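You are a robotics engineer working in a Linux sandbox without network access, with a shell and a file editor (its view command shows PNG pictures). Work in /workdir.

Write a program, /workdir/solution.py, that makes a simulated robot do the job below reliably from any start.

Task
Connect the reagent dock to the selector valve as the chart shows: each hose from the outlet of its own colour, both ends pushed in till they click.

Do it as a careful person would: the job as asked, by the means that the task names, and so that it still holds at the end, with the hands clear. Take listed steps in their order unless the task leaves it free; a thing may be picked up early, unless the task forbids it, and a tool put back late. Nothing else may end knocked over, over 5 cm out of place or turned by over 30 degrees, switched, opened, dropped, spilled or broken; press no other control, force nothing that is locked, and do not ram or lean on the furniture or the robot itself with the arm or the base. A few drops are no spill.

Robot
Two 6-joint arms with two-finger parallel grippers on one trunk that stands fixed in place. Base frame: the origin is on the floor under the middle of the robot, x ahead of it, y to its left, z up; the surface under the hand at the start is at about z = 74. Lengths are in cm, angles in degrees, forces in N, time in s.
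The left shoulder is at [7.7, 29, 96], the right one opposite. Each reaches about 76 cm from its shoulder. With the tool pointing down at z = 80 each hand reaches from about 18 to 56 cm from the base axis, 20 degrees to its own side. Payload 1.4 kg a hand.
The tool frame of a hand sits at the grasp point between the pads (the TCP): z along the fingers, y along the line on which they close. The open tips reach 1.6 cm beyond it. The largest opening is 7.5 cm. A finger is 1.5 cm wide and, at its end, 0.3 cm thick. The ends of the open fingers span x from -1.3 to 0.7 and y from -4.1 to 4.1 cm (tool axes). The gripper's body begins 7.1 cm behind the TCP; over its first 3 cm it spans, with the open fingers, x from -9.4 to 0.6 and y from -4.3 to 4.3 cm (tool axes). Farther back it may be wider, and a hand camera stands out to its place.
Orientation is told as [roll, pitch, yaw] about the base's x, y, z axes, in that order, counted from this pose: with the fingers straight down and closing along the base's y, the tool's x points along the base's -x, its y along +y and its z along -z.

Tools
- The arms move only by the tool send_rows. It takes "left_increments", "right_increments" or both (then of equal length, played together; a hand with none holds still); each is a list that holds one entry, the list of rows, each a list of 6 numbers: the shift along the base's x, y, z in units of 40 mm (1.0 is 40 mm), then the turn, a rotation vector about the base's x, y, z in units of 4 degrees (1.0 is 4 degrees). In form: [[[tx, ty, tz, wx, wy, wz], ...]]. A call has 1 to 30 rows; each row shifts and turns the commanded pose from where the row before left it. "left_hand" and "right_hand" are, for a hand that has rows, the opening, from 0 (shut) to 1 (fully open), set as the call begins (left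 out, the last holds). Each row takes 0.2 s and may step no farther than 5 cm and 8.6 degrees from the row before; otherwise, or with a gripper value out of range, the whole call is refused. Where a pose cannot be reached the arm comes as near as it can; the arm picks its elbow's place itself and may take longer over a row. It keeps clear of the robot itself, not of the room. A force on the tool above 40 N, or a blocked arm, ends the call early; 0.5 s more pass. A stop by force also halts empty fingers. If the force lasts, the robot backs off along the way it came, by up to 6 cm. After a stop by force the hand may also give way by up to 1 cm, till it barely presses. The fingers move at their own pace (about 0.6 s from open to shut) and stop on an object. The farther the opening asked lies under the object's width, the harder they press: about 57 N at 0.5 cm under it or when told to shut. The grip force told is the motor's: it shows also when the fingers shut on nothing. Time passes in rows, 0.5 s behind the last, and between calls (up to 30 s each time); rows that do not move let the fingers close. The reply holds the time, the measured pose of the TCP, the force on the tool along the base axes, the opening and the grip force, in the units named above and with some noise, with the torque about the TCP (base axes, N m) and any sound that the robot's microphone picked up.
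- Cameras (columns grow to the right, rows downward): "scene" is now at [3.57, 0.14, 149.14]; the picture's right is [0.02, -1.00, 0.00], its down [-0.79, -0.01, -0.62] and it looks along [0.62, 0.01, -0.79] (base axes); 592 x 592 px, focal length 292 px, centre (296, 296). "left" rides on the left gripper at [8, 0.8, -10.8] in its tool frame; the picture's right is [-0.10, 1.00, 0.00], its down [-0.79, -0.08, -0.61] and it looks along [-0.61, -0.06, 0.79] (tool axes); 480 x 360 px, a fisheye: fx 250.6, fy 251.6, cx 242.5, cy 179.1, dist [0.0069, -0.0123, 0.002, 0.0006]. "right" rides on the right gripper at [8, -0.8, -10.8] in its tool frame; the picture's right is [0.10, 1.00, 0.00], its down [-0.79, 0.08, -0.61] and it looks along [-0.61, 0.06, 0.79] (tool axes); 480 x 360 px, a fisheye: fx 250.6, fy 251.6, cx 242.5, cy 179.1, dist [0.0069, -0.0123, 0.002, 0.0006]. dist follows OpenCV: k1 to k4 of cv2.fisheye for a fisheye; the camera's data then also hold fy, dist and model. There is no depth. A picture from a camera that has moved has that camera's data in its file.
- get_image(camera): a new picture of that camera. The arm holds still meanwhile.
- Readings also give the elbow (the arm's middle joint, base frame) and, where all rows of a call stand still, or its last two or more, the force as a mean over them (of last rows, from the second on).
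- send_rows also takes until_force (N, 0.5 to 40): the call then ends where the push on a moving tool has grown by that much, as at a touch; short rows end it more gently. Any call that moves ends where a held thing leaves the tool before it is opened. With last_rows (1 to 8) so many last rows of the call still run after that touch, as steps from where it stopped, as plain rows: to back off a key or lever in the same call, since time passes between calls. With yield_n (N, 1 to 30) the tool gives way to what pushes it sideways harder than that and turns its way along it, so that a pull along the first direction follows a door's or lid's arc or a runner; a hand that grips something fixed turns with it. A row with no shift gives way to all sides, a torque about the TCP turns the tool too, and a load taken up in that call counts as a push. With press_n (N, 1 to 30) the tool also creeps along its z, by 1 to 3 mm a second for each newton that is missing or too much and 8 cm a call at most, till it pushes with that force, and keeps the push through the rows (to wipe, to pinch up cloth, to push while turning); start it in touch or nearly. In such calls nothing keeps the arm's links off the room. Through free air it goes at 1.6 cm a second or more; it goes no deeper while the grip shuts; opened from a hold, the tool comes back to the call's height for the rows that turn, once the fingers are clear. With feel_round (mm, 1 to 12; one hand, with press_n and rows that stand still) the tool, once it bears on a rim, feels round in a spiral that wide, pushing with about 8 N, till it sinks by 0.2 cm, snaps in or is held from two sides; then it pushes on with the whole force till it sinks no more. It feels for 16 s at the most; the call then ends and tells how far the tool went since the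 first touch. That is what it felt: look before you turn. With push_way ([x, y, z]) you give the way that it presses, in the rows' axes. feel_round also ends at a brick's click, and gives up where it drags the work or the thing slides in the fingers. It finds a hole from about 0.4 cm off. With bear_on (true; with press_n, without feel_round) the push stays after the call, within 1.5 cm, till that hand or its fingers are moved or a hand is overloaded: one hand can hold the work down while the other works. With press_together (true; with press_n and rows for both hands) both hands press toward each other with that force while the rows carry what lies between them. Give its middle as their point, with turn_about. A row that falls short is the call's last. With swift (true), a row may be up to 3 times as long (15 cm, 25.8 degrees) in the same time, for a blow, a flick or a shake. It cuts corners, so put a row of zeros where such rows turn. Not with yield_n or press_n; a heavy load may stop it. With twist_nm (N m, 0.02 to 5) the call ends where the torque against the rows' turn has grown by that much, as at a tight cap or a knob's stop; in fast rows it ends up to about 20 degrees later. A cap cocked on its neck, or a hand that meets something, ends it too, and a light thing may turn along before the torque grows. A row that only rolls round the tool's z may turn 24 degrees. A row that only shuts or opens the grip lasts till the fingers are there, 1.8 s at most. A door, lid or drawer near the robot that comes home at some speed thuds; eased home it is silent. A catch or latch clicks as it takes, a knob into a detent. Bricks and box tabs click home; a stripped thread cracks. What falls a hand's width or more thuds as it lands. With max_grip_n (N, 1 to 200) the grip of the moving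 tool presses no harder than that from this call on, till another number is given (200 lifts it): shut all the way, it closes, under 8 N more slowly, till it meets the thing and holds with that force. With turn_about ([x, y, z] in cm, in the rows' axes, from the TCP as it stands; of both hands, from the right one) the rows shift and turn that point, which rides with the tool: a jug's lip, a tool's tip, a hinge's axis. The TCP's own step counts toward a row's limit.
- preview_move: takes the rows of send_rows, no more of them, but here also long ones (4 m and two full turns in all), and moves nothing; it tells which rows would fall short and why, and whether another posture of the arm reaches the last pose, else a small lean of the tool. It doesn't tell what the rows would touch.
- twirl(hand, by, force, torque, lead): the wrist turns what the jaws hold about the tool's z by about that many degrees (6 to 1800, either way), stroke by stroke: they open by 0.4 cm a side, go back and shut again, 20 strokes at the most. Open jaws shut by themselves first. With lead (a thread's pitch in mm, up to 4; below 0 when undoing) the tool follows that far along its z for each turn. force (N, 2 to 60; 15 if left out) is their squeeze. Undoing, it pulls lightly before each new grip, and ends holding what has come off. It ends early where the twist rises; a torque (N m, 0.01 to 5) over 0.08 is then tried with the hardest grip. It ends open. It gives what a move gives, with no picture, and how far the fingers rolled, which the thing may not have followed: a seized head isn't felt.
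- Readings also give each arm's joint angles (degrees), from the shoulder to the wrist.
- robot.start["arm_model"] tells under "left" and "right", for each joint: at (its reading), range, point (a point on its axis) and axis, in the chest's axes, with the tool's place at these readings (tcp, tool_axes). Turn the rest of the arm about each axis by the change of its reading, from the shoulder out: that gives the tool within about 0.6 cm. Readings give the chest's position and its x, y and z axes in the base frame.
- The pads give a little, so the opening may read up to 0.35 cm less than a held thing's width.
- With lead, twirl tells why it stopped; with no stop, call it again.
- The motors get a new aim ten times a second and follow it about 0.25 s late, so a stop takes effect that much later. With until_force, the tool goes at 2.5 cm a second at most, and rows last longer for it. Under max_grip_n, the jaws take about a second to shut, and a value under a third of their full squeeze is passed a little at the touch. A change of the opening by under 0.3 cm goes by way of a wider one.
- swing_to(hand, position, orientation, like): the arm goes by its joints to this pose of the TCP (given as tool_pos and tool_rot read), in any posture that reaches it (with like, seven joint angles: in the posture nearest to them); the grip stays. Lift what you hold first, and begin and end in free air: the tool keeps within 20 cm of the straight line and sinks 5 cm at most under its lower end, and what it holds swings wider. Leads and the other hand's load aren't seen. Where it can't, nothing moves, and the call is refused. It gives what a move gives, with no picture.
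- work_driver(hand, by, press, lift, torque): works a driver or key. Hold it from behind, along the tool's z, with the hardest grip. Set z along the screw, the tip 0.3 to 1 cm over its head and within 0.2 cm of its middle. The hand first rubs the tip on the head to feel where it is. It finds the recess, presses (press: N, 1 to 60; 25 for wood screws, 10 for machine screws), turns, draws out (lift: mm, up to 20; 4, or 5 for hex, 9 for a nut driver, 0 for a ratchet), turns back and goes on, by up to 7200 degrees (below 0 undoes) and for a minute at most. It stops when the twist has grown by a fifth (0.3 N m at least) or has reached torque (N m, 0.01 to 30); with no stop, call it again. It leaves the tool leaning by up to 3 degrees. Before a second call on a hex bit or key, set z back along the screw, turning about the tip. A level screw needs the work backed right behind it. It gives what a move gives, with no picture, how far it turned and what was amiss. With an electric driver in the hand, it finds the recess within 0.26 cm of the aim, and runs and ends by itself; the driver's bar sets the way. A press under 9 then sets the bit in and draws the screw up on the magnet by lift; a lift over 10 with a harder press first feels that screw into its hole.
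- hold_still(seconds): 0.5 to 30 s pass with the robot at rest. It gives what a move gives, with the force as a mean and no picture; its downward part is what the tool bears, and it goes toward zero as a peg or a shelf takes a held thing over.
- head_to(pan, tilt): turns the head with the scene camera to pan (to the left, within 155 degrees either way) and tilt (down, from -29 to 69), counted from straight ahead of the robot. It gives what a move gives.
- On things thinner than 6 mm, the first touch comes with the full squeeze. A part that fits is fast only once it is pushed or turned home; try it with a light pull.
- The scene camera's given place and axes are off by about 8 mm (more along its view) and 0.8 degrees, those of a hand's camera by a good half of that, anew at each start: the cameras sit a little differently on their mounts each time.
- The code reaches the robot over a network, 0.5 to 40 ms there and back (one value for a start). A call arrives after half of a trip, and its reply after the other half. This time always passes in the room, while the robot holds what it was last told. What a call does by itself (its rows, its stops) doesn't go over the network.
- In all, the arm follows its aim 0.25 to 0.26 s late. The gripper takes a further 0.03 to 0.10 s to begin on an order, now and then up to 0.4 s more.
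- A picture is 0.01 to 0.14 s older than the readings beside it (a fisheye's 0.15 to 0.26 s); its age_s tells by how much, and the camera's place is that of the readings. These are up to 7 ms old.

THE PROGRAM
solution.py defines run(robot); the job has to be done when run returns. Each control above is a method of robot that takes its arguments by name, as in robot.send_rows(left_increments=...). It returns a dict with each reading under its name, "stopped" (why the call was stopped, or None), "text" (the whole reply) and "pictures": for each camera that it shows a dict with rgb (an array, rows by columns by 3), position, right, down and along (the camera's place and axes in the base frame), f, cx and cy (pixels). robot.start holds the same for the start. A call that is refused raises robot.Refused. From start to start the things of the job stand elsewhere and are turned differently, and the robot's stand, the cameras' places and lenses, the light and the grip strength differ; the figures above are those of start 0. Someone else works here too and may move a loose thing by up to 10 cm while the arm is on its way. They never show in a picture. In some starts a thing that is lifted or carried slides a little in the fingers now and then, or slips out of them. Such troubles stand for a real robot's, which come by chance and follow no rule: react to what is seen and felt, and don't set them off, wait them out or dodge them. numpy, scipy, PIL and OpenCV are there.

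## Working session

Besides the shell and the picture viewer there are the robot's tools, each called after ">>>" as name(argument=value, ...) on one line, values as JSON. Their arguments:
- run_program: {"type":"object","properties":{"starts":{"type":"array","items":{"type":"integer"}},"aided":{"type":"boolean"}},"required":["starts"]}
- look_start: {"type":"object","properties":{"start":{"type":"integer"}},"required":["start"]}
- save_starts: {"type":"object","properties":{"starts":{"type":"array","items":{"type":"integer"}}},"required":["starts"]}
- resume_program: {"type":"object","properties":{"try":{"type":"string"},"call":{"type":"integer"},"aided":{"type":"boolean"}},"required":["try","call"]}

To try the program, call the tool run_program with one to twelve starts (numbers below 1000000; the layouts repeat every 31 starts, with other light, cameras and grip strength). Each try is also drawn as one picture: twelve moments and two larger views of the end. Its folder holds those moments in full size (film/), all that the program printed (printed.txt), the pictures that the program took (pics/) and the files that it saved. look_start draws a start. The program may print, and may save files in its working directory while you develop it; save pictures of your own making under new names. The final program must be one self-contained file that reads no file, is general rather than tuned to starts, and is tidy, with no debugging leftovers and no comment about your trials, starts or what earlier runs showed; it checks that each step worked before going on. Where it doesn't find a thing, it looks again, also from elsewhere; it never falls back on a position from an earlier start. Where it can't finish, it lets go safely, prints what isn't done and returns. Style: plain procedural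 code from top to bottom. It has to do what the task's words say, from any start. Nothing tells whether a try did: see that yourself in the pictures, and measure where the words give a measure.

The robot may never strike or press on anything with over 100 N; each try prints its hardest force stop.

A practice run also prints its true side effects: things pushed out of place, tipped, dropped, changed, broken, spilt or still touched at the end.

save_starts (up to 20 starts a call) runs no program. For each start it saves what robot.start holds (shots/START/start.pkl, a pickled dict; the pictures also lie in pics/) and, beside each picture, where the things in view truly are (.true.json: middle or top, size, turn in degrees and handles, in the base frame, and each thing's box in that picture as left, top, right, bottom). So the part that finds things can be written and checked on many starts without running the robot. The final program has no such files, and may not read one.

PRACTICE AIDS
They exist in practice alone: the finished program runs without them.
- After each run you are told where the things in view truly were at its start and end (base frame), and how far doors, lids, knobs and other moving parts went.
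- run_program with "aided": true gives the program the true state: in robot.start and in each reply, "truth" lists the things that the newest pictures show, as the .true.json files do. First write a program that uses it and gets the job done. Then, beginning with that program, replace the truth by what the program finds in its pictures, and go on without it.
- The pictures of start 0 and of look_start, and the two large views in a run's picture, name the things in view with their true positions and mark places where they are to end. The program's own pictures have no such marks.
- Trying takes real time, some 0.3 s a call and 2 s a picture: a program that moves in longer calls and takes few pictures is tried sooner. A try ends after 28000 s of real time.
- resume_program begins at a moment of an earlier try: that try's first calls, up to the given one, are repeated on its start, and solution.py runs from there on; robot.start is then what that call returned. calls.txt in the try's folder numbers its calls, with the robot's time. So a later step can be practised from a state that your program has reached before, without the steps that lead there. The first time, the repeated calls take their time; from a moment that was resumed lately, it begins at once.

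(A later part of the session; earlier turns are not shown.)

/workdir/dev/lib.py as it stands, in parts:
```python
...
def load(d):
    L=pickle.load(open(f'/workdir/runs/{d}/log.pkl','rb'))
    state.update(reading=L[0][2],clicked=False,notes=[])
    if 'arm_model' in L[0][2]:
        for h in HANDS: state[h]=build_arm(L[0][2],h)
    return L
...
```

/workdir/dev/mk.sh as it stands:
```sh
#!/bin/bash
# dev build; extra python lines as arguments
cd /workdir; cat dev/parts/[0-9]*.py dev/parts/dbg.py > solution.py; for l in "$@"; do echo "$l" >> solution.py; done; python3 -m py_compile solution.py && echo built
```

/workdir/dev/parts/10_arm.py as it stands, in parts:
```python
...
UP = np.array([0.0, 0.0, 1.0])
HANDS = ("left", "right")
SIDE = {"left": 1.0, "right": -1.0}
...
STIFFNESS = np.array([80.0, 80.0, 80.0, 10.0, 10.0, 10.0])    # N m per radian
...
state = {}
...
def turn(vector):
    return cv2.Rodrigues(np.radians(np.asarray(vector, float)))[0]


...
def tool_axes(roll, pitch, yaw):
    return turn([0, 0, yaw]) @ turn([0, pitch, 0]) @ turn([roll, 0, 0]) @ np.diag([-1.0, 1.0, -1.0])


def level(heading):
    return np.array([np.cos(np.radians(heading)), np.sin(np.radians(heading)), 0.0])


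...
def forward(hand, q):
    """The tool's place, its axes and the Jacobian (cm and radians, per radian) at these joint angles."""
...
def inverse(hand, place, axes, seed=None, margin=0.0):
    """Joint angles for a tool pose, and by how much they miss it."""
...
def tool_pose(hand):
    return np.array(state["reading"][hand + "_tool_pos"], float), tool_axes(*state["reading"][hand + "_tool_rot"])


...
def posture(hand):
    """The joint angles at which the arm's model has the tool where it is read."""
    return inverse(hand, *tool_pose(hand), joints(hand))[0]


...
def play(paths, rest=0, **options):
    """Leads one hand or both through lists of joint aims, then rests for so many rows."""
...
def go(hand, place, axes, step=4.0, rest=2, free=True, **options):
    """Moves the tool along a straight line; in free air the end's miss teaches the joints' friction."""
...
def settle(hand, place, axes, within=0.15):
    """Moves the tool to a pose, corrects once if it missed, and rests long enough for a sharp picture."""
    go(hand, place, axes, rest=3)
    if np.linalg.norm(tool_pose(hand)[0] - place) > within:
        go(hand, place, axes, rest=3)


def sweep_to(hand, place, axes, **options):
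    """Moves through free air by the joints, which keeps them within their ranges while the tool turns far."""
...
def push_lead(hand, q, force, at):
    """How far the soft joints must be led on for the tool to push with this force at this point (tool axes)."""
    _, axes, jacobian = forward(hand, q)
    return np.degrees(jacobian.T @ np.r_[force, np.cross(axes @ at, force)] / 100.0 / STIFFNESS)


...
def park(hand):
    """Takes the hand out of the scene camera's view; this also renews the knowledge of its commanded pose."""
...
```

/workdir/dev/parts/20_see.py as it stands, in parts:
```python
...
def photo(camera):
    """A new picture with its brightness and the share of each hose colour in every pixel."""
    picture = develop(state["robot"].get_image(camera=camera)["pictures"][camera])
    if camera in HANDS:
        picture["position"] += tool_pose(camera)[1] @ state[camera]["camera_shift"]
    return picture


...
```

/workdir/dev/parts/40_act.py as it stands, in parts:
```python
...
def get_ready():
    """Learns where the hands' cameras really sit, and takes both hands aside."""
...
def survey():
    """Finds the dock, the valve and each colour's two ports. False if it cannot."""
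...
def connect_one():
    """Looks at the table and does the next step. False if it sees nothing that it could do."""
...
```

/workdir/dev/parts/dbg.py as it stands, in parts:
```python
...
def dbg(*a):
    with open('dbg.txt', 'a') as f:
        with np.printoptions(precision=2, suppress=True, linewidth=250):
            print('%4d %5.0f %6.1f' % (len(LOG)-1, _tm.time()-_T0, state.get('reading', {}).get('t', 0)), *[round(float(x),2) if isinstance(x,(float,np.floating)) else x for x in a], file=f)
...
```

View /workdir/v/a.png

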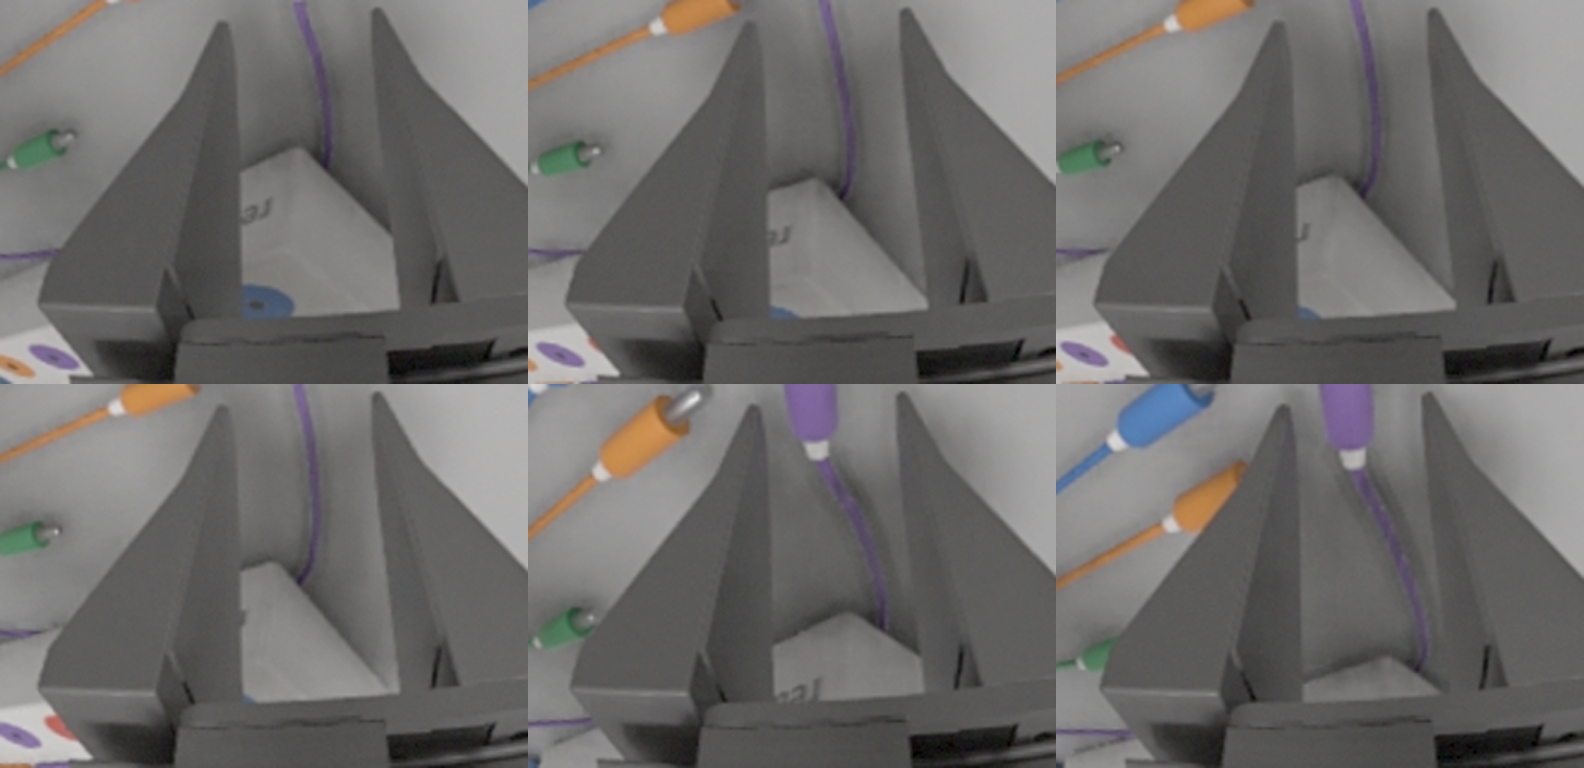

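```bash
cd /workdir; cat > dev/x2.py <<'E'
def work():
    get_ready(); survey()
    h='left'
    for place,yaw in (([38,32,84],0),([38,32,79.5],0),([38,32,78.2],0),([38,38,78.2],0),([41,44,79],-25),([38,14,79],0)):
        p=np.array(place,float); A=tool_axes(0,-50,yaw)
        if place[2]>83: sweep_to(h,p+8*UP,A)
        go(h,p,A,step=2,rest=3)
        pic=photo(h); dbg(tool_pose(h)[0],pic['position'],state['reading'][h+'_force'])
E
dev/mk.sh "$(cat dev/x2.py)"
```

```text
built
```

>>> run_program(starts=[18], aided=true)

```text
start 18: the program ran to its end; ended at 28 s after 22 calls; force stops 0; side effects: none; picture: runs/023_start18/film.png
truly, at the start (base frame, cm): blue hose middle [31.7, 12.0, 74.3]; blue coupling middle [32.0, 39.3, 74.7], turned 1.0 degrees; blue coupling middle [32.0, -15.3, 74.6], turned 0.0 degrees; green hose middle [38.6, -0.6, 74.3]; green coupling middle [39.9, 26.7, 74.7], turned -1.0 degrees; green coupling middle [37.7, -27.8, 74.6], turned -2.0 degrees; red hose middle [27.5, 3.8, 74.3]; red coupling middle [28.2, 31.0, 74.7], turned 0.0 degrees; red coupling middle [27.4, -23.5, 74.6], turned -1.0 degrees; purple hose middle [45.6, 17.3, 74.3]; purple coupling middle [49.1, 44.3, 74.6], turned -5.0 degrees; purple coupling middle [42.4, -9.7, 74.6], turned -7.0 degrees; orange hose middle [35.1, 11.0, 74.3]; orange coupling middle [35.4, 38.3, 74.7], turned 1.0 degrees; orange coupling middle [35.4, -16.3, 74.6], turned 0.0 degrees; reagent dock middle [53.2, 24.8, 77.3], turned -85.0 degrees
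truly, at the end (base frame, cm): blue hose middle [31.7, 12.0, 74.3]; blue coupling middle [32.0, 39.3, 74.7], turned 1.0 degrees; blue coupling middle [32.0, -15.3, 74.6], turned 0.0 degrees; green hose middle [38.6, -0.6, 74.3]; green coupling middle [39.9, 26.7, 74.7], turned -1.0 degrees; green coupling middle [37.7, -27.8, 74.6], turned -2.0 degrees; red hose middle [27.5, 3.8, 74.3]; red coupling middle [28.2, 31.0, 74.7], turned 0.0 degrees; red coupling middle [27.4, -23.5, 74.6], turned -1.0 degrees; purple hose middle [45.6, 17.3, 74.3]; purple coupling middle [49.1, 44.3, 74.6], turned -5.0 degrees; purple coupling middle [42.4, -9.7, 74.6], turned -7.0 degrees; orange hose middle [35.1, 11.0, 74.3]; orange coupling middle [35.4, 38.3, 74.7], turned 1.0 degrees; orange coupling middle [35.4, -16.3, 74.6], turned 0.0 degrees; reagent dock middle [53.2, 24.8, 77.3], turned -85.0 degrees
```

```bash
cd /workdir; cat runs/023_start18/dbg.txt | tail -8 | cut -c1-200; python3 - <<'E'
import pickle,cv2,numpy as np
L=pickle.load(open('runs/023_start18/log.pkl','rb'))
ims=[]
for i,(n,k,r) in enumerate(L):
    if n=='get_image' and i>11:
        im=r['pictures'][k['camera']]['rgb'][::-1,::-1,::-1]
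        im=(255*(im/255.)**.6).astype(np.uint8)
        ims.append(cv2.resize(im[130:290,60:420],None,fx=2.2,fy=2.2,interpolation=cv2.INTER_CUBIC))
cv2.imwrite('v/a.png',np.vstack([np.hstack(ims[i:i+2]) for i in (0,2,4)]))
E
```

```text
   9    25    9.6 survey {'pitch': 5.3, 'radius': 1.58, 'front': 2.8, 'depth': 13.5, 'width': 28.0, 'name': 'dock', 'middle': array([49.2, 25.6, 80.2]), 'facing': np.float64(4.0), 'score': np.float32(
  12    36   15.7 [37.63 32.1  83.44] [23.89 32.74 84.07] [0.7, 0.2, 5.1]
  14    40   17.3 [37.76 32.09 79.32] [24.04 32.71 79.82] [0.1, 2.0, 6.4]
  16    44   18.8 [37.95 32.06 78.16] [24.21 32.7  78.53] [0.9, 1.2, 5.4]
  18    48   20.7 [38.32 38.17 78.43] [24.58 38.84 78.66] [-4.2, -3.3, 3.4]
  20    53   22.9 [40.98 44.12 79.1 ] [28.73 50.46 79.52] [-3.2, -5.6, 2.6]
  22    62   27.6 [37.88 13.89 78.97] [24.17 14.66 79.36] [-3.0, 5.1, 4.5]
  22    62   27.6 END {'blue': ['dock', 'valve'], 'green': ['dock', 'valve'], 'red': ['dock', 'valve'], 'purple': ['dock', 'valve'], 'orange': ['dock', 'valve']} {'blue': 0, 'green': 0, 'red': 0, 'pur
```

View /workdir/v/a.png

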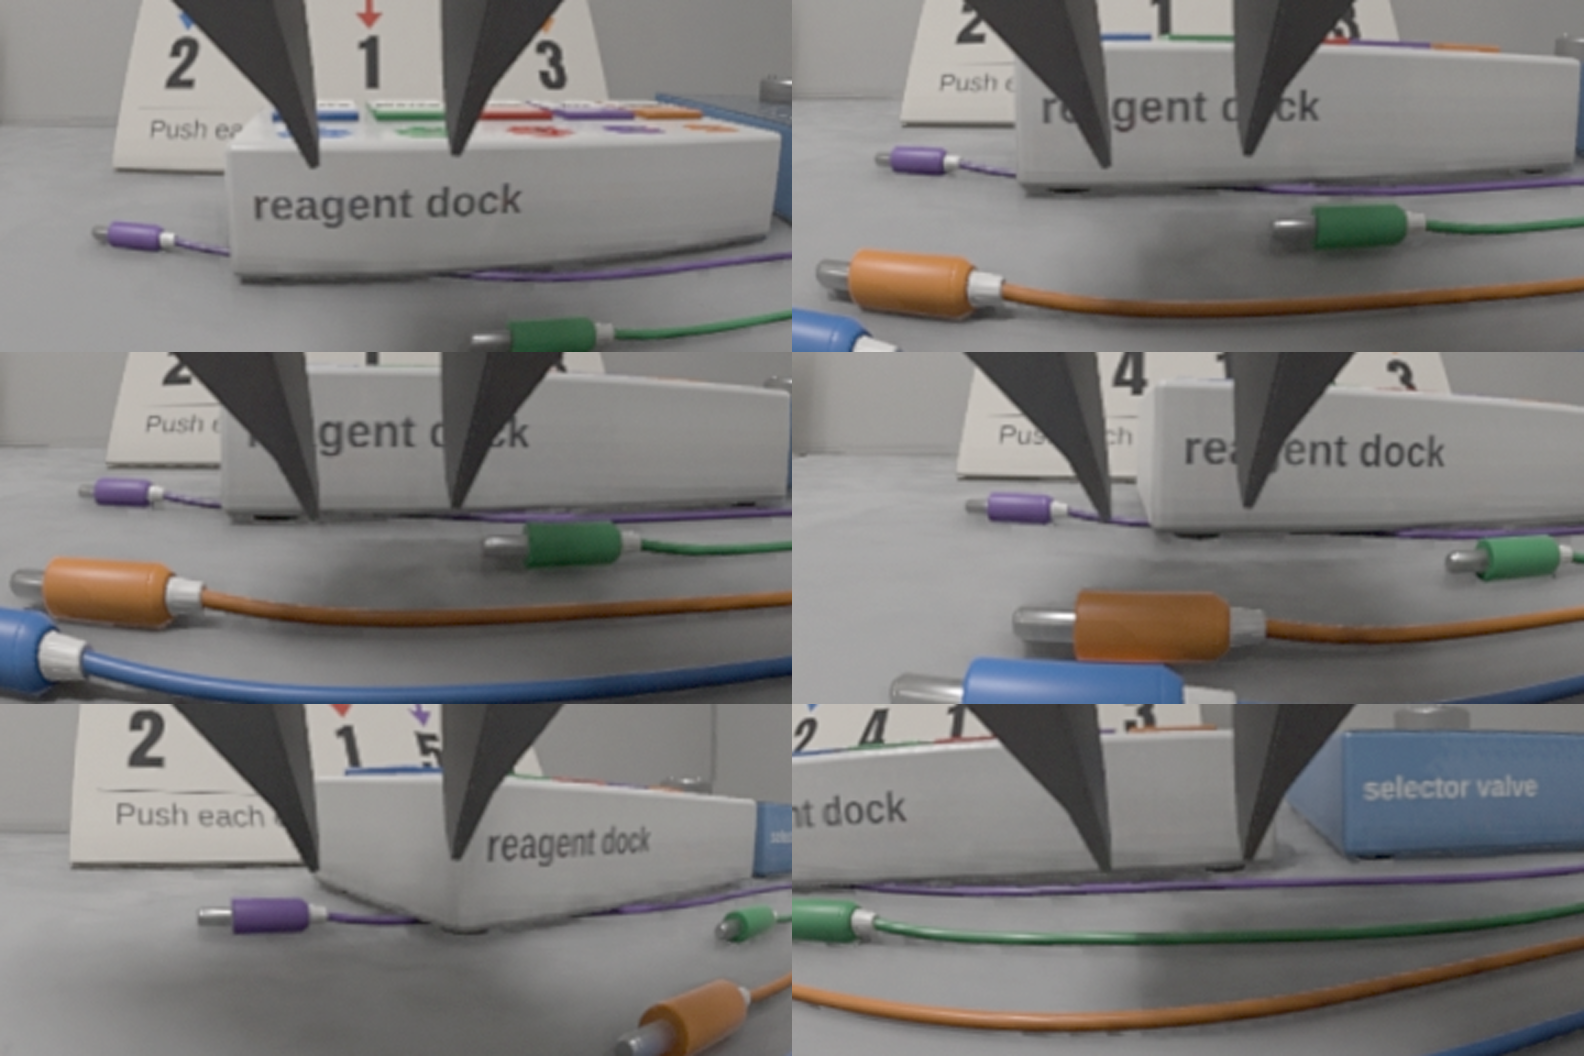

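```bash
cd /workdir; cat > /tmp/r.py <<'E'
exec(open('/workdir/dev/lib.py').read())
L=load('022_start18')
print(state['left']['range'],state['left']['at'])
for h in HANDS:
  for y in (20,26,32):
    for lean in (-25,-35,-45):
        A=turn([0,lean,0])@tool_axes(0,0,-90*SIDE[h])
        q,e=inverse(h,np.array([44,y,80.]),A,None,3)
        J=forward(h,q)[2][:3]; C=J@np.diag(1/STIFFNESS)@J.T/100
        print(h,y,lean,q.round(0),round(e,2),C.ravel())
for i in range(296,303):
    r=L[i][2]
    if 'left_force' in r: print(i,r['left_tool_pos'],r['left_force'])
E
python3 /tmp/r.py; python3 dev/tr.py 022_start18 24 34;  python3 dev/tr.py 022_start18 73 80
```

```text
[[-148.  173.]
 [ -88.  118.]
 [   2.  175.]
 [ -88.   88.]
 [   2.  178.]
 [-118.  118.]] [27.14  8.43 94.86 75.78 89.32 26.47]
left 20 -25 [ 25.  26. 123.   8. 100. -67.] 0.0 [ 0.63 -0.16  0.36 -0.16  0.54 -0.05  0.36 -0.05  0.35]
left 20 -35 [ 27.  24. 133.  -9. 105. -67.] 0.0 [ 0.53 -0.16  0.39 -0.16  0.54 -0.08  0.39 -0.08  0.41]
left 20 -45 [ 29.  26. 141. -28. 110. -69.] 0.0 [ 0.43 -0.16  0.39 -0.16  0.54 -0.09  0.39 -0.09  0.47]
left 26 -25 [ 15.  22. 129.   4.  96. -76.] 0.0 [ 0.68 -0.13  0.39 -0.13  0.49 -0.01  0.39 -0.01  0.35]
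left 26 -35 [ 16.  21. 139. -14.  99. -76.] 0.0 [ 0.59 -0.14  0.44 -0.14  0.49 -0.03  0.44 -0.03  0.43]
left 26 -45 [ 18.  23. 147. -34. 102. -77.] 0.0 [ 0.49 -0.14  0.44 -0.14  0.49 -0.05  0.44 -0.05  0.5 ]
left 32 -25 [  4.  21. 132.   3.  92. -86.] 0.0 [ 0.73 -0.08  0.42 -0.08  0.46  0.04  0.42  0.04  0.37]
left 32 -35 [  5.  19. 142. -16.  93. -86.] 0.0 [ 0.64 -0.09  0.47 -0.09  0.46  0.03  0.47  0.03  0.45]
left 32 -45 [  5.  22. 150. -37.  94. -86.] 0.0 [ 0.54 -0.1   0.48 -0.1   0.46  0.02  0.48  0.02  0.54]
right 20 -25 [ 60.  76.  30.  58. 111. -33.] 6.86 [ 0.54 -0.04  0.22 -0.04  0.68  0.14  0.22  0.14  0.52]
right 20 -35 [ 62.  77.  30.  52. 120. -34.] 5.11 [ 0.48 -0.08  0.23 -0.08  0.65  0.14  0.23  0.14  0.59]
right 20 -45 [ 64.  80.  30.  45. 129. -36.] 3.53 [ 0.42 -0.12  0.22 -0.12  0.61  0.14  0.22  0.14  0.66]
right 26 -25 [ 63.  73.  37.  47. 111. -34.] 9.68 [ 0.55 -0.07  0.25 -0.07  0.69  0.22  0.25  0.22  0.59]
right 26 -35 [ 65.  75.  37.  42. 120. -35.] 8.49 [ 0.49 -0.11  0.24 -0.11  0.66  0.2   0.24  0.2   0.65]
right 26 -45 [ 66.  77.  37.  36. 129. -37.] 7.35 [ 0.44 -0.14  0.22 -0.14  0.61  0.18  0.22  0.18  0.7 ]
right 32 -25 [ 65.  74.  36.  48. 111. -31.] 14.79 [ 0.56 -0.07  0.23 -0.07  0.69  0.22  0.23  0.22  0.58]
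right 32 -35 [ 67.  76.  36.  43. 120. -33.] 13.55 [ 0.5  -0.11  0.23 -0.11  0.65  0.21  0.23  0.21  0.64]
right 32 -45 [ 68.  78.  35.  36. 129. -36.] 12.36 [ 0.45 -0.15  0.21 -0.15  0.6   0.19  0.21  0.19  0.7 ]
296 [34.08, 44.44, 75.71] [1.0, 1.6, 5.8]
298 [34.07, 44.46, 75.69] [1.4, 1.8, 4.5]
300 [34.7, 44.67, 79.26] [-0.6, -0.4, -4.0]
301 [37.66, 41.75, 87.98] [5.4, -1.3, -12.7]
302 [37.53, 25.04, 89.61] [-3.0, 5.0, 2.0]
24 get_image left
25 l 2 [48.5 44.7 76.8] [ 0.5  0.5 80.2] [ 1.2 -0.5 -5.7] 1.17 
26 l 6 [36.7 45.  78.1] [ -3.5   1.8 107.3] [ 8.1  2.8 -4.5] 1.17 
27 l 5 [36.1 44.8 77.7] [ -2.6   1.7 107.5] [ 3.8 -2.   1.6] 1.17 
28 l 5 [36.2 45.1 76.7] [ -3.    1.2 107.6] [ 2.3 -2.2  3. ] 1.17 
29 l 5 [35.9 44.9 76.2] [ -2.    1.5 107.6] [ 2.9 -2.6  3.1] 1.17 
30 l 3 [34.9 45.2 75.8] [ -0.2   0.2 107. ] [ 0.3 -0.3  3.3] 2.68 
31 l 2 [35.6 45.4 79.9] [ -1.2  -0.3 107.3] [ 0.3  0.1 -4. ] 2.68 
32 l 3 [36.4 45.8 91.1] [ -3.1  -0.6 107.2] [ 0.6  0.1 -4.6] 2.68 
33 l 17 [ 25.8  38.1 107.1] [  0.3 -15.1   0.4] [ 0.4  1.8 -5.1] 2.68 
34 swing_to 
73 l 2 [35.  45.  78.1] [  1.6  -0.7 -34.2] [ 0.9  0.5 -4.5] 1.18 
74 l 2 [34.1 45.4 78. ] [ -0.2  -3.  -27.1] [10.4 -0.6 -4.5] 1.18 
75 l 5 [34.1 45.6 77.4] [  0.6  -3.6 -26.5] [ 0.9 -3.1  3.7] 1.18 
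76 l 5 [33.8 45.5 76.5] [ -0.2  -2.9 -26.4] [ 2.3 -2.8  3.9] 1.18 
77 l 4 [34.  45.7 75.7] [  0.2  -3.  -26.4] [ 2.9 -1.6  5.3] 1.18 
78 l 4 [33.9 45.7 75.7] [  0.1  -2.9 -26.4] [ 5.  -1.1  5.7] 1.18 
79 l 3 [33.7 45.2 75.7] [ -1.   -2.8 -26.2] [ 2.6 -3.6  7.9] 2.67 
80 l 3 [34.  45.4 79.6] [  0.2  -0.7 -25.6] [-1.6  1.3 -4.6] 2.72 
```

```bash
cd /workdir; cat > dev/x2.py <<'E'
REPLAY=('runs/022_start18',35)
def tr(name): return [(t['centre'],t.get('yaw'),t.get('tilt'),t.get('foot_top_z'),t.get('corners')) for t in state['robot'].truth if name in t['name']]
def work():
    get_ready(); survey(); connect_one(); photo('scene')
    h='left'; d=state['devices']['dock']; f=level(d['facing']); s=level(d['facing']+90)
    A=turn([0,0,d['facing']])@turn([0,-35,0])@tool_axes(0,0,-90)
    tip=np.array([0.2,0,1.6])
    p=d['middle']-d['front']*f+2*s-1.8*UP-A@tip
    sweep_to(h,p-3*f+12*UP,A,left_hand=0.0)
    settle(h,p-2.5*f,A)
    for a in np.arange(-2,2.1,.5):
        go(h,p+a*f,A,rest=1,free=False)
        lag=(p+a*f-tool_pose(h)[0])@f
        dbg(a,tool_pose(h)[0],lag,state['reading'][h+'_force'])
        if lag>.45: break
    q=posture(h); p0=tool_pose(h)[0]
    for F in np.arange(2,22,1.5):
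        play({h:[q+push_lead(h,q,F*(.8*f+.6*UP),tip)]},2)
        dbg(F,tool_pose(h)[0]-p0,state['reading'][h+'_force'],tr('dock'),tr('purple hose'))
        if np.linalg.norm(tool_pose(h)[0]-p0)>2: break
    photo('scene'); photo('left')
    play({h:[q+push_lead(h,q,F*part*(.8*f+.6*UP),tip) for part in (.8,.6,.4,.2,0)]},2)
    dbg(F,tool_pose(h)[0]-p0,state['reading'][h+'_force'],tr('dock'),tr('purple hose'))
    go(h,p-3*f,A); park(h); photo('scene')
E
dev/mk.sh "$(cat dev/x2.py)"
```

```text
built
```

>>> resume_program(try="022_start18", call=35, aided=true)

```text
start 18: the program crashed; ended at 71 s after 14 calls; force stops 0; side effects: line dock is still touched; picture: runs/024_start18/film.png
truly, at the start (base frame, cm): blue hose middle [31.7, 12.0, 74.3]; blue coupling middle [32.0, 39.3, 74.7], turned 1.0 degrees; blue coupling middle [32.0, -15.3, 74.6], turned 0.0 degrees; green hose middle [38.6, -0.6, 74.3]; green coupling middle [39.9, 26.7, 74.7], turned -1.0 degrees; green coupling middle [37.7, -27.8, 74.6], turned -2.0 degrees; red hose middle [27.5, 3.8, 74.3]; red coupling middle [28.2, 31.0, 74.7], turned 0.0 degrees; red coupling middle [27.4, -23.5, 74.6], turned -1.0 degrees; purple hose middle [45.6, 17.3, 74.3]; purple coupling middle [49.1, 44.3, 74.6], turned -5.0 degrees; purple coupling middle [42.4, -9.7, 74.6], turned -7.0 degrees; orange hose middle [35.1, 11.0, 74.3]; orange coupling middle [35.4, 38.3, 74.7], turned 1.0 degrees; orange coupling middle [35.4, -16.3, 74.6], turned 0.0 degrees; reagent dock middle [53.2, 24.8, 77.3], turned -85.0 degrees
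truly, at the end (base frame, cm): blue hose middle [31.7, 12.0, 74.3]; blue coupling middle [32.0, 39.3, 74.7], turned 1.0 degrees; blue coupling middle [32.0, -15.3, 74.6], turned 0.0 degrees; green hose middle [38.6, -0.6, 74.3]; green coupling middle [39.9, 26.7, 74.7], turned -1.0 degrees; green coupling middle [37.7, -27.8, 74.6], turned -2.0 degrees; red hose middle [27.5, 3.8, 74.3]; red coupling middle [28.2, 31.0, 74.7], turned 0.0 degrees; red coupling middle [27.4, -23.5, 74.6], turned -1.0 degrees; purple hose middle [45.7, 22.7, 74.3]; purple coupling middle [36.7, 43.3, 74.7], turned 68.0 degrees; purple coupling middle [43.2, -3.7, 74.6], turned -9.0 degrees; orange hose middle [35.1, 11.0, 74.3]; orange coupling middle [35.4, 38.3, 74.7], turned 1.0 degrees; orange coupling middle [35.4, -16.3, 74.6], turned 0.0 degrees; reagent dock middle [53.2, 24.8, 77.3], turned -85.0 degrees
Traceback (most recent call last):
  File "solution.py", line 1125, in run
    work()  # DBG
    ~~~~^^
  File "solution.py", line 1189, in work
    play({h:[q+push_lead(h,q,F*(.8*f+.6*UP),tip)]},2)
    ~~~~^^^^^^^^^^^^^^^^^^^^^^^^^^^^^^^^^^^^^^^^^^^^^
  File "solution.py", line 164, in play
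    raise Trouble("the arm was stopped: " + reply["stopped"])
<run_path>.Trouble: the arm was stopped: stopped in row 3 (left hand): the arm was blocked (hand on something outside); the commanded pose is now the measured one
```

```bash
cd /workdir; tail -15 runs/024_start18/dbg.txt | cut -c1-260; python3 dev/tr.py 024_start18 37 49; python3 - <<'E'
import pickle
L=pickle.load(open('/workdir/runs/024_start18/log.pkl','rb'))
print(L[-1][1]); print(L[-1][2]['text'])
E
```

```text
  27    68   34.9     down 1.7 0.38 [3.8, -2.0, 1.6]
  28    68   36.4     down 0.7 0.42 [2.3, -2.2, 3.0]
  29    68   37.9     down 0.0 0.61 [2.9, -2.6, 3.1]
  34    69   46.1   parked [ 0.1   0.24 -0.11] [-0.19 -0.73  0.94 -1.32  0.37 -0.07] [0.3  0.72 0.78 1.25 1.04 0.64 0.22 1.4  1.   0.91 0.85 0.85]
  39    80   60.4 -2.0 [43.54 26.86 80.01] -0.16 [-6.3, 1.2, 3.4]
  40    81   61.4 -1.5 [44.1  26.8  80.09] -0.21 [-6.7, 0.9, 2.5]
  41    82   62.3 -1.0 [44.59 26.94 80.05] -0.21 [-6.1, 1.0, 2.5]
  42    83   63.2 -0.5 [45.17 26.92 80.22] -0.29 [-7.5, -0.6, 3.4]
  43    84   64.2 0.0 [45.25 27.03 79.98] 0.12 [-7.9, 0.3, 3.0]
  44    85   65.1 0.5 [45.37 27.09 79.72] 0.5 [-10.1, -0.1, 4.4]
  45    87   66.3 2.0 [ 0.02 -0.05  0.09] [-2.4, -0.7, 0.5] [([53.2, 24.8, 77.3], -85.0, 0, [74.0, 80.7], None)] [([45.7, 22.7, 74.3], None, None, None, [[47.3, 38.3, 74.2], [38.6, 42.1, 74.8], [43.5, -1.4, 74.6], [43.5, -1.4, 74.6]])]
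  46    88   67.4 3.5 [0.07 0.   0.14] [-3.6, 0.1, -0.4] [([53.2, 24.8, 77.3], -85.0, 0, [74.0, 80.7], None)] [([45.7, 22.7, 74.3], None, None, None, [[47.3, 38.3, 74.2], [38.6, 42.1, 74.8], [43.5, -1.4, 74.6], [43.5, -1.4, 74.6]])]
  47    90   68.5 5.0 [0.09 0.05 0.21] [-4.3, 0.1, -1.3] [([53.2, 24.8, 77.3], -85.0, 0, [74.0, 80.7], None)] [([45.7, 22.7, 74.3], None, None, None, [[47.3, 38.3, 74.2], [38.6, 42.1, 74.8], [43.5, -1.4, 74.6], [43.5, -1.4, 74.6]])]
  48    92   69.7 6.5 [0.14 0.13 0.26] [-6.7, 0.1, -3.1] [([53.2, 24.8, 77.3], -85.0, 0, [74.0, 80.7], None)] [([45.7, 22.7, 74.3], None, None, None, [[47.3, 38.3, 74.2], [38.6, 42.1, 74.8], [43.5, -1.4, 74.6], [43.5, -1.4, 74.6]])]
  49    94   71.3 END {'blue': ['dock', 'valve'], 'green': ['dock', 'valve'], 'red': ['dock', 'valve'], 'purple': ['dock', 'valve'], 'orange': ['dock', 'valve']} {'blue': 0, 'green': 0, 'red': 0, 'purple': 0, 'orange': 0}
37 l 6 [42.6 27.  79.4] [ 34.4   0.4 -86. ] [ 0.  -1.4  3.4] 0.01 
38 l 4 [42.9 26.9 79.7] [ 35.1   0.1 -86. ] [-0.9  0.  -4.1] 0.01 
39 l 2 [43.5 26.9 80. ] [ 35.7  -0.1 -86.3] [-6.3  1.2  3.4] 0.01 
40 l 2 [44.1 26.8 80.1] [ 35.9  -0.1 -86.2] [-6.7  0.9  2.5] 0.01 
41 l 2 [44.6 26.9 80. ] [ 35.8   0.  -86. ] [-6.1  1.   2.5] 0.01 
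42 l 2 [45.2 26.9 80.2] [ 36.   0. -86.] [-7.5 -0.6  3.4] 0.01 
43 l 2 [45.2 27.  80. ] [ 35.1   0.2 -86.1] [-7.9  0.3  3. ] 0.01 
44 l 2 [45.4 27.1 79.7] [ 34.2   0.3 -86.3] [-10.1  -0.1   4.4] 0.01 
45 l 3 [45.4 27.  79.8] [ 34.3   0.4 -86.3] [-2.4 -0.7  0.5] 0.01 
46 l 3 [45.4 27.1 79.9] [ 34.4   0.5 -86.3] [-3.6  0.1 -0.4] 0.01 
47 l 3 [45.5 27.1 79.9] [ 34.5   0.6 -86.3] [-4.3  0.1 -1.3] 0.01 
48 l 3 [45.5 27.2 80. ] [ 34.6   0.7 -86.2] [-6.7  0.1 -3.1] 0.01 
49 l 3 [45.3 27.1 79.8] [ 34.1   0.4 -86.3] [ 1.1 -0.7 -0.8] 0.01 row 3 (left hand): the arm was blocked (hand on s
{'left_increments': [[[0.2363357595918245, -0.019805307477243517, 0.29798039665177, -0.03628315535962138, -0.7213817578770295, 0.026112956889246506], [0.0, 0.0, 0.0, 0.0, 0.0, 0.0], [0.0, 0.0, 0.0, 0.0, 0.0, 0.0]]]}
t: 71.3
left_tool_pos: [45.33, 27.07, 79.77]
left_tool_rot: [34.1, 0.4, -86.3]
left_force: [1.1, -0.7, -0.8]
left_mean force: [-7.27, 0.02, -2.33]
left_torque: [-0.03, 0.06, -0.01]
left_finger_gap: 0.01
left_finger_force: 38.8
left_joint angles: [14.8, 23.7, 0.0, 134.3, -10.6, 100.6, -74.7]
left_elbow: [18.26, 26.49, 120.15]
right_tool_pos: [26.22, -32.19, 108.02]
right_tool_rot: [-0.7, -15.6, -0.5]
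right_force: [-0.4, -0.2, 0.8]
right_mean force: [-1.37, 0.94, -2.47]
right_torque: [0.0, 0.01, 0.01]
right_finger_gap: 3.39
right_finger_force: 0.1
right_joint angles: [-5.7, -14.7, 0.0, 93.1, 86.0, 89.3, -5.0]
right_elbow: [1.49, -29.8, 121.45]
left joints allow a turn about the tool's z of: [40.0, -200.0]
chest position: [0.0, 0.0, 96.01]
chest axes: [[1.0, 0.0, 0.0], [0.0, 1.0, 0.0], [0.0, 0.0, 1.0]]
head pan, tilt: [0.1, 52.0]
stops so far: 1
stopped in row 3 (left hand): the arm was blocked (hand on something outside); the commanded pose is now the measured one
```

```bash
cd /workdir; cat > /tmp/b.py <<'E'
exec(open('/workdir/dev/lib.py').read())
import glob
rows=[]
for d in sorted(glob.glob('/workdir/runs/02[24]_*')):
    d=os.path.basename(d); L=load(d)
    for i,(n,k,r) in enumerate(L):
        if n!='send_rows' or i<2: continue
        nxt=L[i+1][1] if i+1<len(L) else {}
        blocked='blocked' in (r['stopped'] or '')
        if (nxt.get('press_n')==21.0) or blocked:
            h='left' if 'left_increments' in k else 'right'
            R=np.array(k[h+'_increments'][0])*4
            j=i-1
            while 'left_tool_pos' not in L[j][2]: j-=1
            state['reading']=L[j][2]; p0,A0=tool_pose(h); q0=posture(h)
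            state['reading']=r; p1,A1=tool_pose(h)
            rows.append((blocked,d,i,h,len(R),np.linalg.norm(R[:,:3].sum(0)),np.linalg.norm(R[:,3:].sum(0)),np.linalg.norm(p1-p0),(r['stopped'] or '')[11:16],'press' if 'press_n' in k else '', r[h+'_force']))
for x in rows:
    if x[0]: print(*[round(v,2) if isinstance(v,float) else v for v in x])
ok=[x for x in rows if not x[0]]
print(len(ok)); a=np.array([x[5:8] for x in ok]); print(np.percentile(a,[0,10,50,90,100],axis=0))
for x in sorted(ok,key=lambda x:-(x[5]-x[7]))[:8]: print(*[round(v,2) if isinstance(v,float) else v for v in x])
E
python3 /tmp/b.py
```

```text
True 022_start12 254 left 4 5.6 8.52 0.16 row 4  [0.0, 1.0, -1.8]
True 022_start26 132 left 4 5.75 8.64 0.08 row 4  [0.2, -0.1, -1.1]
True 022_start26 178 left 4 5.25 8.64 0.12 row 4  [0.6, 1.0, -1.9]
True 022_start26 344 left 4 5.68 8.74 0.22 row 4  [-0.5, 0.1, -0.4]
True 022_start26 540 left 4 5.98 9.78 0.28 row 4  [-0.3, 0.1, -0.9]
True 022_start26 586 left 4 5.39 9.04 0.17 row 4  [-0.6, 0.3, -0.9]
True 022_start26 633 left 4 5.55 9.13 0.09 row 4  [-0.6, 0.8, -0.8]
True 022_start26 763 left 4 5.51 8.68 0.07 row 4  [0.6, -0.9, -0.4]
True 022_start26 808 left 4 5.99 9.16 0.12 row 4  [-0.3, 0.7, -0.6]
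True 022_start26 855 left 4 5.63 8.99 0.16 row 4  [0.2, 0.3, -0.6]
True 022_start26 900 left 4 5.78 9.26 0.16 row 4  [-0.5, 0.4, -0.6]
True 022_start26 947 left 4 5.61 8.99 0.15 row 4  [0.9, 1.0, -0.2]
True 022_start26 994 left 4 5.03 8.58 0.22 row 4  [0.9, 0.5, -0.6]
True 022_start26 1040 left 4 5.69 8.93 0.22 row 4  [1.2, 0.4, -1.3]
True 022_start26 1084 left 4 5.76 8.85 0.27 row 4  [0.2, 1.3, -1.5]
True 022_start26 1210 left 4 5.49 9.3 0.06 row 4  [0.1, -0.7, -1.0]
True 022_start26 1268 left 4 6.06 9.63 0.3 row 4  [-0.2, 0.5, -0.7]
True 022_start26 1313 left 4 5.87 9.19 0.28 row 4  [0.6, 0.5, -1.3]
True 022_start26 1449 left 4 5.47 9.16 0.21 row 4  [-0.4, 0.8, -0.7]
True 022_start26 1494 left 4 5.45 8.75 0.16 row 4  [-0.4, -0.7, -0.9]
True 022_start26 1538 left 4 5.77 8.77 0.05 row 4  [0.3, -0.2, -1.0]
True 022_start26 1584 left 4 5.33 8.42 0.06 row 4  [0.0, 0.6, -1.5]
True 022_start26 1631 left 4 5.59 8.44 0.11 row 4  [-0.4, 0.2, -0.9]
True 022_start26 1677 left 4 5.27 8.45 0.14 row 4  [0.0, 0.2, -0.8]
True 022_start26 1721 left 4 5.16 8.47 0.13 row 4  [-1.0, -0.5, 0.0]
True 022_start7 116 left 4 5.65 9.26 0.23 row 4  [0.7, 0.7, -1.3]
True 022_start7 171 left 4 5.39 9.08 0.22 row 4  [1.3, 0.1, -1.1]
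True 022_start7 228 left 4 5.13 9.03 0.32 row 4  [-0.6, 0.2, -1.6]
True 022_start7 1124 left 15 36.12 26.68 35.53 row 1  [5.3, 2.1, -3.1]
True 024_start18 49 left 3 1.52 2.89 0.31 row 3  [1.1, -0.7, -0.8]
95
[[ 4.52  6.09  0.24]
 [ 5.29  8.27  0.32]
 [ 5.77  9.15  0.49]
 [ 6.55 10.45  0.64]
 [ 7.21 11.64  0.75]]
False 022_start26 704 right 4 7.21 11.44 0.51   [3.4, 2.6, 8.1]
False 022_start4 567 right 4 6.96 10.94 0.48   [0.8, 1.3, 13.3]
False 022_start13 237 right 4 7.04 10.38 0.64   [2.5, 4.8, 9.2]
False 022_start8 451 right 4 6.75 10.22 0.41   [-0.1, 0.7, 11.0]
False 022_start7 72 right 4 6.76 11.64 0.46   [1.6, 3.0, 11.0]
False 022_start6 563 right 4 6.73 11.18 0.48   [2.9, 0.6, 9.5]
False 022_start13 125 right 4 6.53 10.17 0.32   [3.6, 2.9, 9.6]
False 022_start24 425 right 4 6.87 9.78 0.68   [3.8, 4.3, 9.1]
```

```bash
cd /workdir; awk '$1>=100 && $1<=133' runs/022_start26/dbg.txt | cut -c1-230; python3 dev/tr.py 022_start26 128 134; awk '$1>=105 && $1<=117' runs/022_start7/dbg.txt | cut -c1-230
```

```text
 100   302  128.6     feel 1.2 [0.47 0.02 0.15] ([54.4, 26.5, 82.6], -159.0, 2) [ 0.08 -0.03]
 101   303  129.5     feel 1.4 [ 0.67 -0.01  0.13] ([54.6, 26.4, 82.6], -159.0, 2) [ 0.07 -0.02]
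 104   313  133.2     feel 0.0 [-0.63  0.07  0.17] ([53.4, 26.3, 82.6], -159.0, 1) [-0.07 -0.04]
 105   314  134.1     feel 0.0 [-0.59  0.14  0.2 ] ([53.4, 26.3, 82.6], -159.0, 1) [-0.17 -0.13]
 106   316  135.0     feel 0.2 [-0.6   0.12  0.14] ([53.4, 26.3, 82.6], -158.0, 2) [-0.14 -0.2 ]
 107   319  135.9     feel 0.4 [-0.54  0.1   0.15] ([53.4, 26.3, 82.6], -158.0, 2) [-0.02 -0.26]
 108   322  136.9     feel 0.6 [-0.24  0.09  0.14] ([53.7, 26.3, 82.7], -158.0, 2) [ 0.03 -0.31]
 109   324  137.8     feel 0.8 [0.04 0.05 0.15] ([54.0, 26.2, 82.7], -158.0, 2) [ 0.04 -0.34]
 110   326  138.7     feel 1.0 [0.21 0.04 0.16] ([54.2, 26.2, 82.7], -158.0, 2) [ 0.06 -0.37]
 111   331  139.6     feel 1.2 [0.36 0.04 0.17] ([54.3, 26.2, 82.7], -158.0, 2) [ 0.12 -0.39]
 112   333  140.5     feel 1.4 [0.68 0.02 0.14] ([54.7, 26.2, 82.6], -158.0, 2) [ 0.1 -0.4]
 116   358  144.9   wide (array([54.46, 26.87, 78.07]), array([-1.43,  4.18,  1.19])) (np.float64(0.88518143045229), array([1.  , 1.  , 1.  , 1.  , 0.81]))
 118   367  147.1   near (array([54.68, 26.73, 78.25]), array([-1.61,  4.14,  1.07])) (np.float64(0.8478299623731628), array([1.  , 1.  , 0.83, 0.83, 0.61])) nose [52.   26.83 81.54] true ([51.6, 26.6, 85.6], -159.0, 3)
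 121   380  150.0   near (array([54.72, 26.78, 78.31]), array([-1.6 ,  3.81,  0.47])) (np.float64(0.6017120527207108), array([0.89, 0.58, 0.42, 0.53, 0.64])) nose [54.2  26.85 80.28] true ([53.8, 26.6, 84.4], -159.0, 2)
 124   389  154.1     feel 0.0 [-0.69 -0.05  0.11] ([53.4, 26.7, 82.6], -159.0, 1) [-0.04  0.03]
 125   390  155.1     feel 0.0 [-0.66  0.1   0.13] ([53.4, 26.7, 82.6], -159.0, 1) [-0.09 -0.03]
 126   392  156.0     feel 0.2 [-0.65 -0.07  0.12] ([53.4, 26.7, 82.6], -158.0, 1) [-0.03  0.01]
 127   393  156.9     feel 0.4 [-0.57  0.13  0.09] ([53.5, 26.7, 82.6], -158.0, 2) [ 0.1  -0.07]
 128   395  157.8     feel 0.6 [-0.15 -0.09  0.11] ([53.9, 26.6, 82.6], -158.0, 2) [ 0.1  -0.01]
 129   396  158.7     feel 0.8 [0.04 0.11 0.08] ([54.1, 26.6, 82.6], -158.0, 2) [ 0.11 -0.07]
 130   398  159.6     feel 1.0 [ 0.21 -0.12  0.08] ([54.3, 26.6, 82.6], -158.0, 2) [ 0.13 -0.01]
 131   401  160.5     feel 1.2 [ 0.34  0.25 -0.41] ([54.5, 26.7, 82.1], -158.0, 3) [ 0.2  -0.16]
 132   405  162.4 TROUBLE the arm was stopped: stopped in row 4 (left hand): the arm was blocked; the commanded pose is now the measured one
128 l 2 [53.4 26.7 81.5] [ -3.2 -59.5   1.1] [-10.2   1.2   7.4] 1.19 
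129 l 2 [53.6 26.9 81.5] [ -3.2 -59.3   1.2] [-9.7 -1.1  7.9] 1.19 
130 l 2 [53.8 26.6 81.5] [ -3.1 -59.3   1.1] [-8.8  1.4  8.1] 1.19 
131 l 2 [54. 27. 81.] [ -2.7 -58.4   1. ] [-6.6 -0.9  5.6] 1.19 
132 l 4 [54.  27.  80.9] [ -2.9 -59.6   1.3] [ 0.2 -0.1 -1.1] 1.19 row 4 (left hand): the arm was blocked; the comma
133 l 4 [54.4 27.  91.9] [ -3.2 -60.9   1.6] [-1.1 -0.3 -4.5] 1.19 
134 l 17 [40.7 26.  91.1] [  0.   26.4 -75.6] [-10.1   4.9  -2.6] 1.19 
 105   258  140.2   near (array([49.51, 34.47, 77.7 ]), array([0.49, 5.49, 1.  ])) (np.float64(0.7500381860673465), array([0.92, 0.72, 0.61, 0.67, 0.86])) nose [48.98 34.26 79.35] true ([48.7, 34.1, 84.1], -159.0, 2)
 109   271  145.5     feel 0.0 [-0.58 -0.1   0.07] ([48.4, 34.2, 82.6], -159.0, 1) [-0.1   0.06]
 110   272  146.5     feel 0.0 [-0.56 -0.05  0.07] ([48.4, 34.2, 82.6], -159.0, 1) [-0.22  0.09]
 111   274  147.4     feel 0.2 [-0.44 -0.02  0.04] ([48.5, 34.2, 82.6], -159.0, 1) [-0.28  0.11]
 112   275  148.3     feel 0.4 [-0.43 -0.02  0.04] ([48.5, 34.2, 82.6], -159.0, 1) [-0.24  0.12]
 113   278  149.3     feel 0.6 [-0.27 -0.01  0.04] ([48.7, 34.2, 82.6], -159.0, 1) [-0.17  0.12]
 114   280  150.2     feel 0.8 [-0.02 -0.    0.04] ([48.9, 34.2, 82.6], -159.0, 2) [-0.13  0.12]
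 115   283  151.1     feel 1.0 [ 0.18  0.12 -0.27] ([49.1, 34.4, 82.3], -158.0, 2) [-0.09  0.05]
 116   287  153.0 TROUBLE the arm was stopped: stopped in row 4 (left hand): the arm was blocked; the commanded pose is now the measured one
```

```bash
cd /workdir; python3 - <<'E'
s=open('dev/x2.py').read()
s=s.replace("REPLAY=('runs/022_start18',35)","REPLAY=('runs/024_start18',44)")
s=s.replace("play({h:[q+push_lead(h,q,F*(.8*f+.6*UP),tip)]},2)\n        dbg","play({h:[q+push_lead(h,q,F*(.75*f+.66*UP),tip)]},0)\n        dbg")
s=s.replace("play({h:[q+push_lead(h,q,F*part*(.8*f+.6*UP),tip) for part in (.8,.6,.4,.2,0)]},2)","for part in (.8,.6,.4,.2,0): play({h:[q+push_lead(h,q,F*part*(.75*f+.66*UP),tip)]},0)")
s=s.replace("np.arange(2,22,1.5)","np.arange(3,26,1.5)")
open('dev/x2.py','w').write(s)
E
dev/mk.sh "$(cat dev/x2.py)"
```

```text
built
```

>>> resume_program(try="024_start18", call=9, aided=true)

```text
start 18: the program ran to its end; ended at 24 s after 12 calls; force stops 0; side effects: none; picture: runs/025_start18/film.png
truly, at the start (base frame, cm): blue hose middle [31.7, 12.0, 74.3]; blue coupling middle [32.0, 39.3, 74.7], turned 1.0 degrees; blue coupling middle [32.0, -15.3, 74.6], turned 0.0 degrees; green hose middle [38.6, -0.6, 74.3]; green coupling middle [39.9, 26.7, 74.7], turned -1.0 degrees; green coupling middle [37.7, -27.8, 74.6], turned -2.0 degrees; red hose middle [27.5, 3.8, 74.3]; red coupling middle [28.2, 31.0, 74.7], turned 0.0 degrees; red coupling middle [27.4, -23.5, 74.6], turned -1.0 degrees; purple hose middle [45.6, 17.3, 74.3]; purple coupling middle [49.1, 44.3, 74.6], turned -5.0 degrees; purple coupling middle [42.4, -9.7, 74.6], turned -7.0 degrees; orange hose middle [35.1, 11.0, 74.3]; orange coupling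 middle [35.4, 38.3, 74.7], turned 1.0 degrees; orange coupling middle [35.4, -16.3, 74.6], turned 0.0 degrees; reagent dock middle [53.2, 24.8, 77.3], turned -85.0 degrees
truly, at the end (base frame, cm): blue hose middle [31.7, 12.0, 74.3]; blue coupling middle [32.0, 39.3, 74.7], turned 1.0 degrees; blue coupling middle [32.0, -15.3, 74.6], turned 0.0 degrees; green hose middle [38.6, -0.6, 74.3]; green coupling middle [39.9, 26.7, 74.7], turned -1.0 degrees; green coupling middle [37.7, -27.8, 74.6], turned -2.0 degrees; red hose middle [27.5, 3.8, 74.3]; red coupling middle [28.2, 31.0, 74.7], turned 0.0 degrees; red coupling middle [27.4, -23.5, 74.6], turned -1.0 degrees; purple hose middle [45.6, 17.3, 74.3]; purple coupling middle [49.1, 44.3, 74.6], turned -5.0 degrees; purple coupling middle [42.4, -9.7, 74.6], turned -7.0 degrees; orange hose middle [35.1, 11.0, 74.3]; orange coupling middle [35.4, 38.3, 74.7], turned 1.0 degrees; orange coupling middle [35.4, -16.3, 74.6], turned 0.0 degrees; head block middle [30.0, 62.6, 74.7], turned -90.0 degrees
```

```bash
cd /workdir; tail -8 runs/024_start18/calls.txt | cut -c1-120; head -3 dev/x2.py; ls runs | tail -3
```

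```text
42 63.2 s send_rows
43 64.2 s send_rows
44 65.1 s send_rows
45 66.3 s send_rows
46 67.4 s send_rows
47 68.5 s send_rows
48 69.7 s send_rows
49 71.3 s send_rows
REPLAY=('runs/024_start18',44)
def tr(name): return [(t['centre'],t.get('yaw'),t.get('tilt'),t.get('foot_top_z'),t.get('corners')) for t in state['robot'].truth if name in t['name']]
def work():
023_start18
024_start18
025_start18
```

>>> resume_program(try="024_start18", call=44, aided=true)

```text
start 18: the program crashed; ended at 76 s after 5 calls; force stops 0; side effects: line dock is still touched; picture: runs/026_start18/film.png
truly, at the start (base frame, cm): blue hose middle [31.7, 12.0, 74.3]; blue coupling middle [32.0, 39.3, 74.7], turned 1.0 degrees; blue coupling middle [32.0, -15.3, 74.6], turned 0.0 degrees; green hose middle [38.6, -0.6, 74.3]; green coupling middle [39.9, 26.7, 74.7], turned -1.0 degrees; green coupling middle [37.7, -27.8, 74.6], turned -2.0 degrees; red hose middle [27.5, 3.8, 74.3]; red coupling middle [28.2, 31.0, 74.7], turned 0.0 degrees; red coupling middle [27.4, -23.5, 74.6], turned -1.0 degrees; purple hose middle [45.6, 17.3, 74.3]; purple coupling middle [49.1, 44.3, 74.6], turned -5.0 degrees; purple coupling middle [42.4, -9.7, 74.6], turned -7.0 degrees; orange hose middle [35.1, 11.0, 74.3]; orange coupling middle [35.4, 38.3, 74.7], turned 1.0 degrees; orange coupling middle [35.4, -16.3, 74.6], turned 0.0 degrees; reagent dock middle [53.2, 24.8, 77.3], turned -85.0 degrees
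truly, at the end (base frame, cm): blue hose middle [31.7, 12.0, 74.3]; blue coupling middle [32.0, 39.3, 74.7], turned 1.0 degrees; blue coupling middle [32.0, -15.3, 74.6], turned 0.0 degrees; green hose middle [38.6, -0.6, 74.3]; green coupling middle [39.9, 26.7, 74.7], turned -1.0 degrees; green coupling middle [37.7, -27.8, 74.6], turned -2.0 degrees; red hose middle [27.5, 3.8, 74.3]; red coupling middle [28.2, 31.0, 74.7], turned 0.0 degrees; red coupling middle [27.4, -23.5, 74.6], turned -1.0 degrees; purple hose middle [45.7, 22.7, 74.3]; purple coupling middle [36.7, 43.3, 74.7], turned 68.0 degrees; purple coupling middle [43.2, -3.7, 74.6], turned -9.0 degrees; orange hose middle [35.1, 11.0, 74.3]; orange coupling middle [35.4, 38.3, 74.7], turned 1.0 degrees; orange coupling middle [35.4, -16.3, 74.6], turned 0.0 degrees; reagent dock middle [53.2, 24.8, 77.3], turned -85.0 degrees
Traceback (most recent call last):
  File "solution.py", line 1125, in run
    work()  # DBG
    ~~~~^^
  File "solution.py", line 1189, in work
    play({h:[q+push_lead(h,q,F*(.75*f+.66*UP),tip)]},0)
    ~~~~^^^^^^^^^^^^^^^^^^^^^^^^^^^^^^^^^^^^^^^^^^^^^^^
  File "solution.py", line 164, in play
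    raise Trouble("the arm was stopped: " + reply["stopped"])
<run_path>.Trouble: the arm was stopped: stopped in row 1 (left hand): the arm was blocked (hand on something outside); the commanded pose is now the measured one
```

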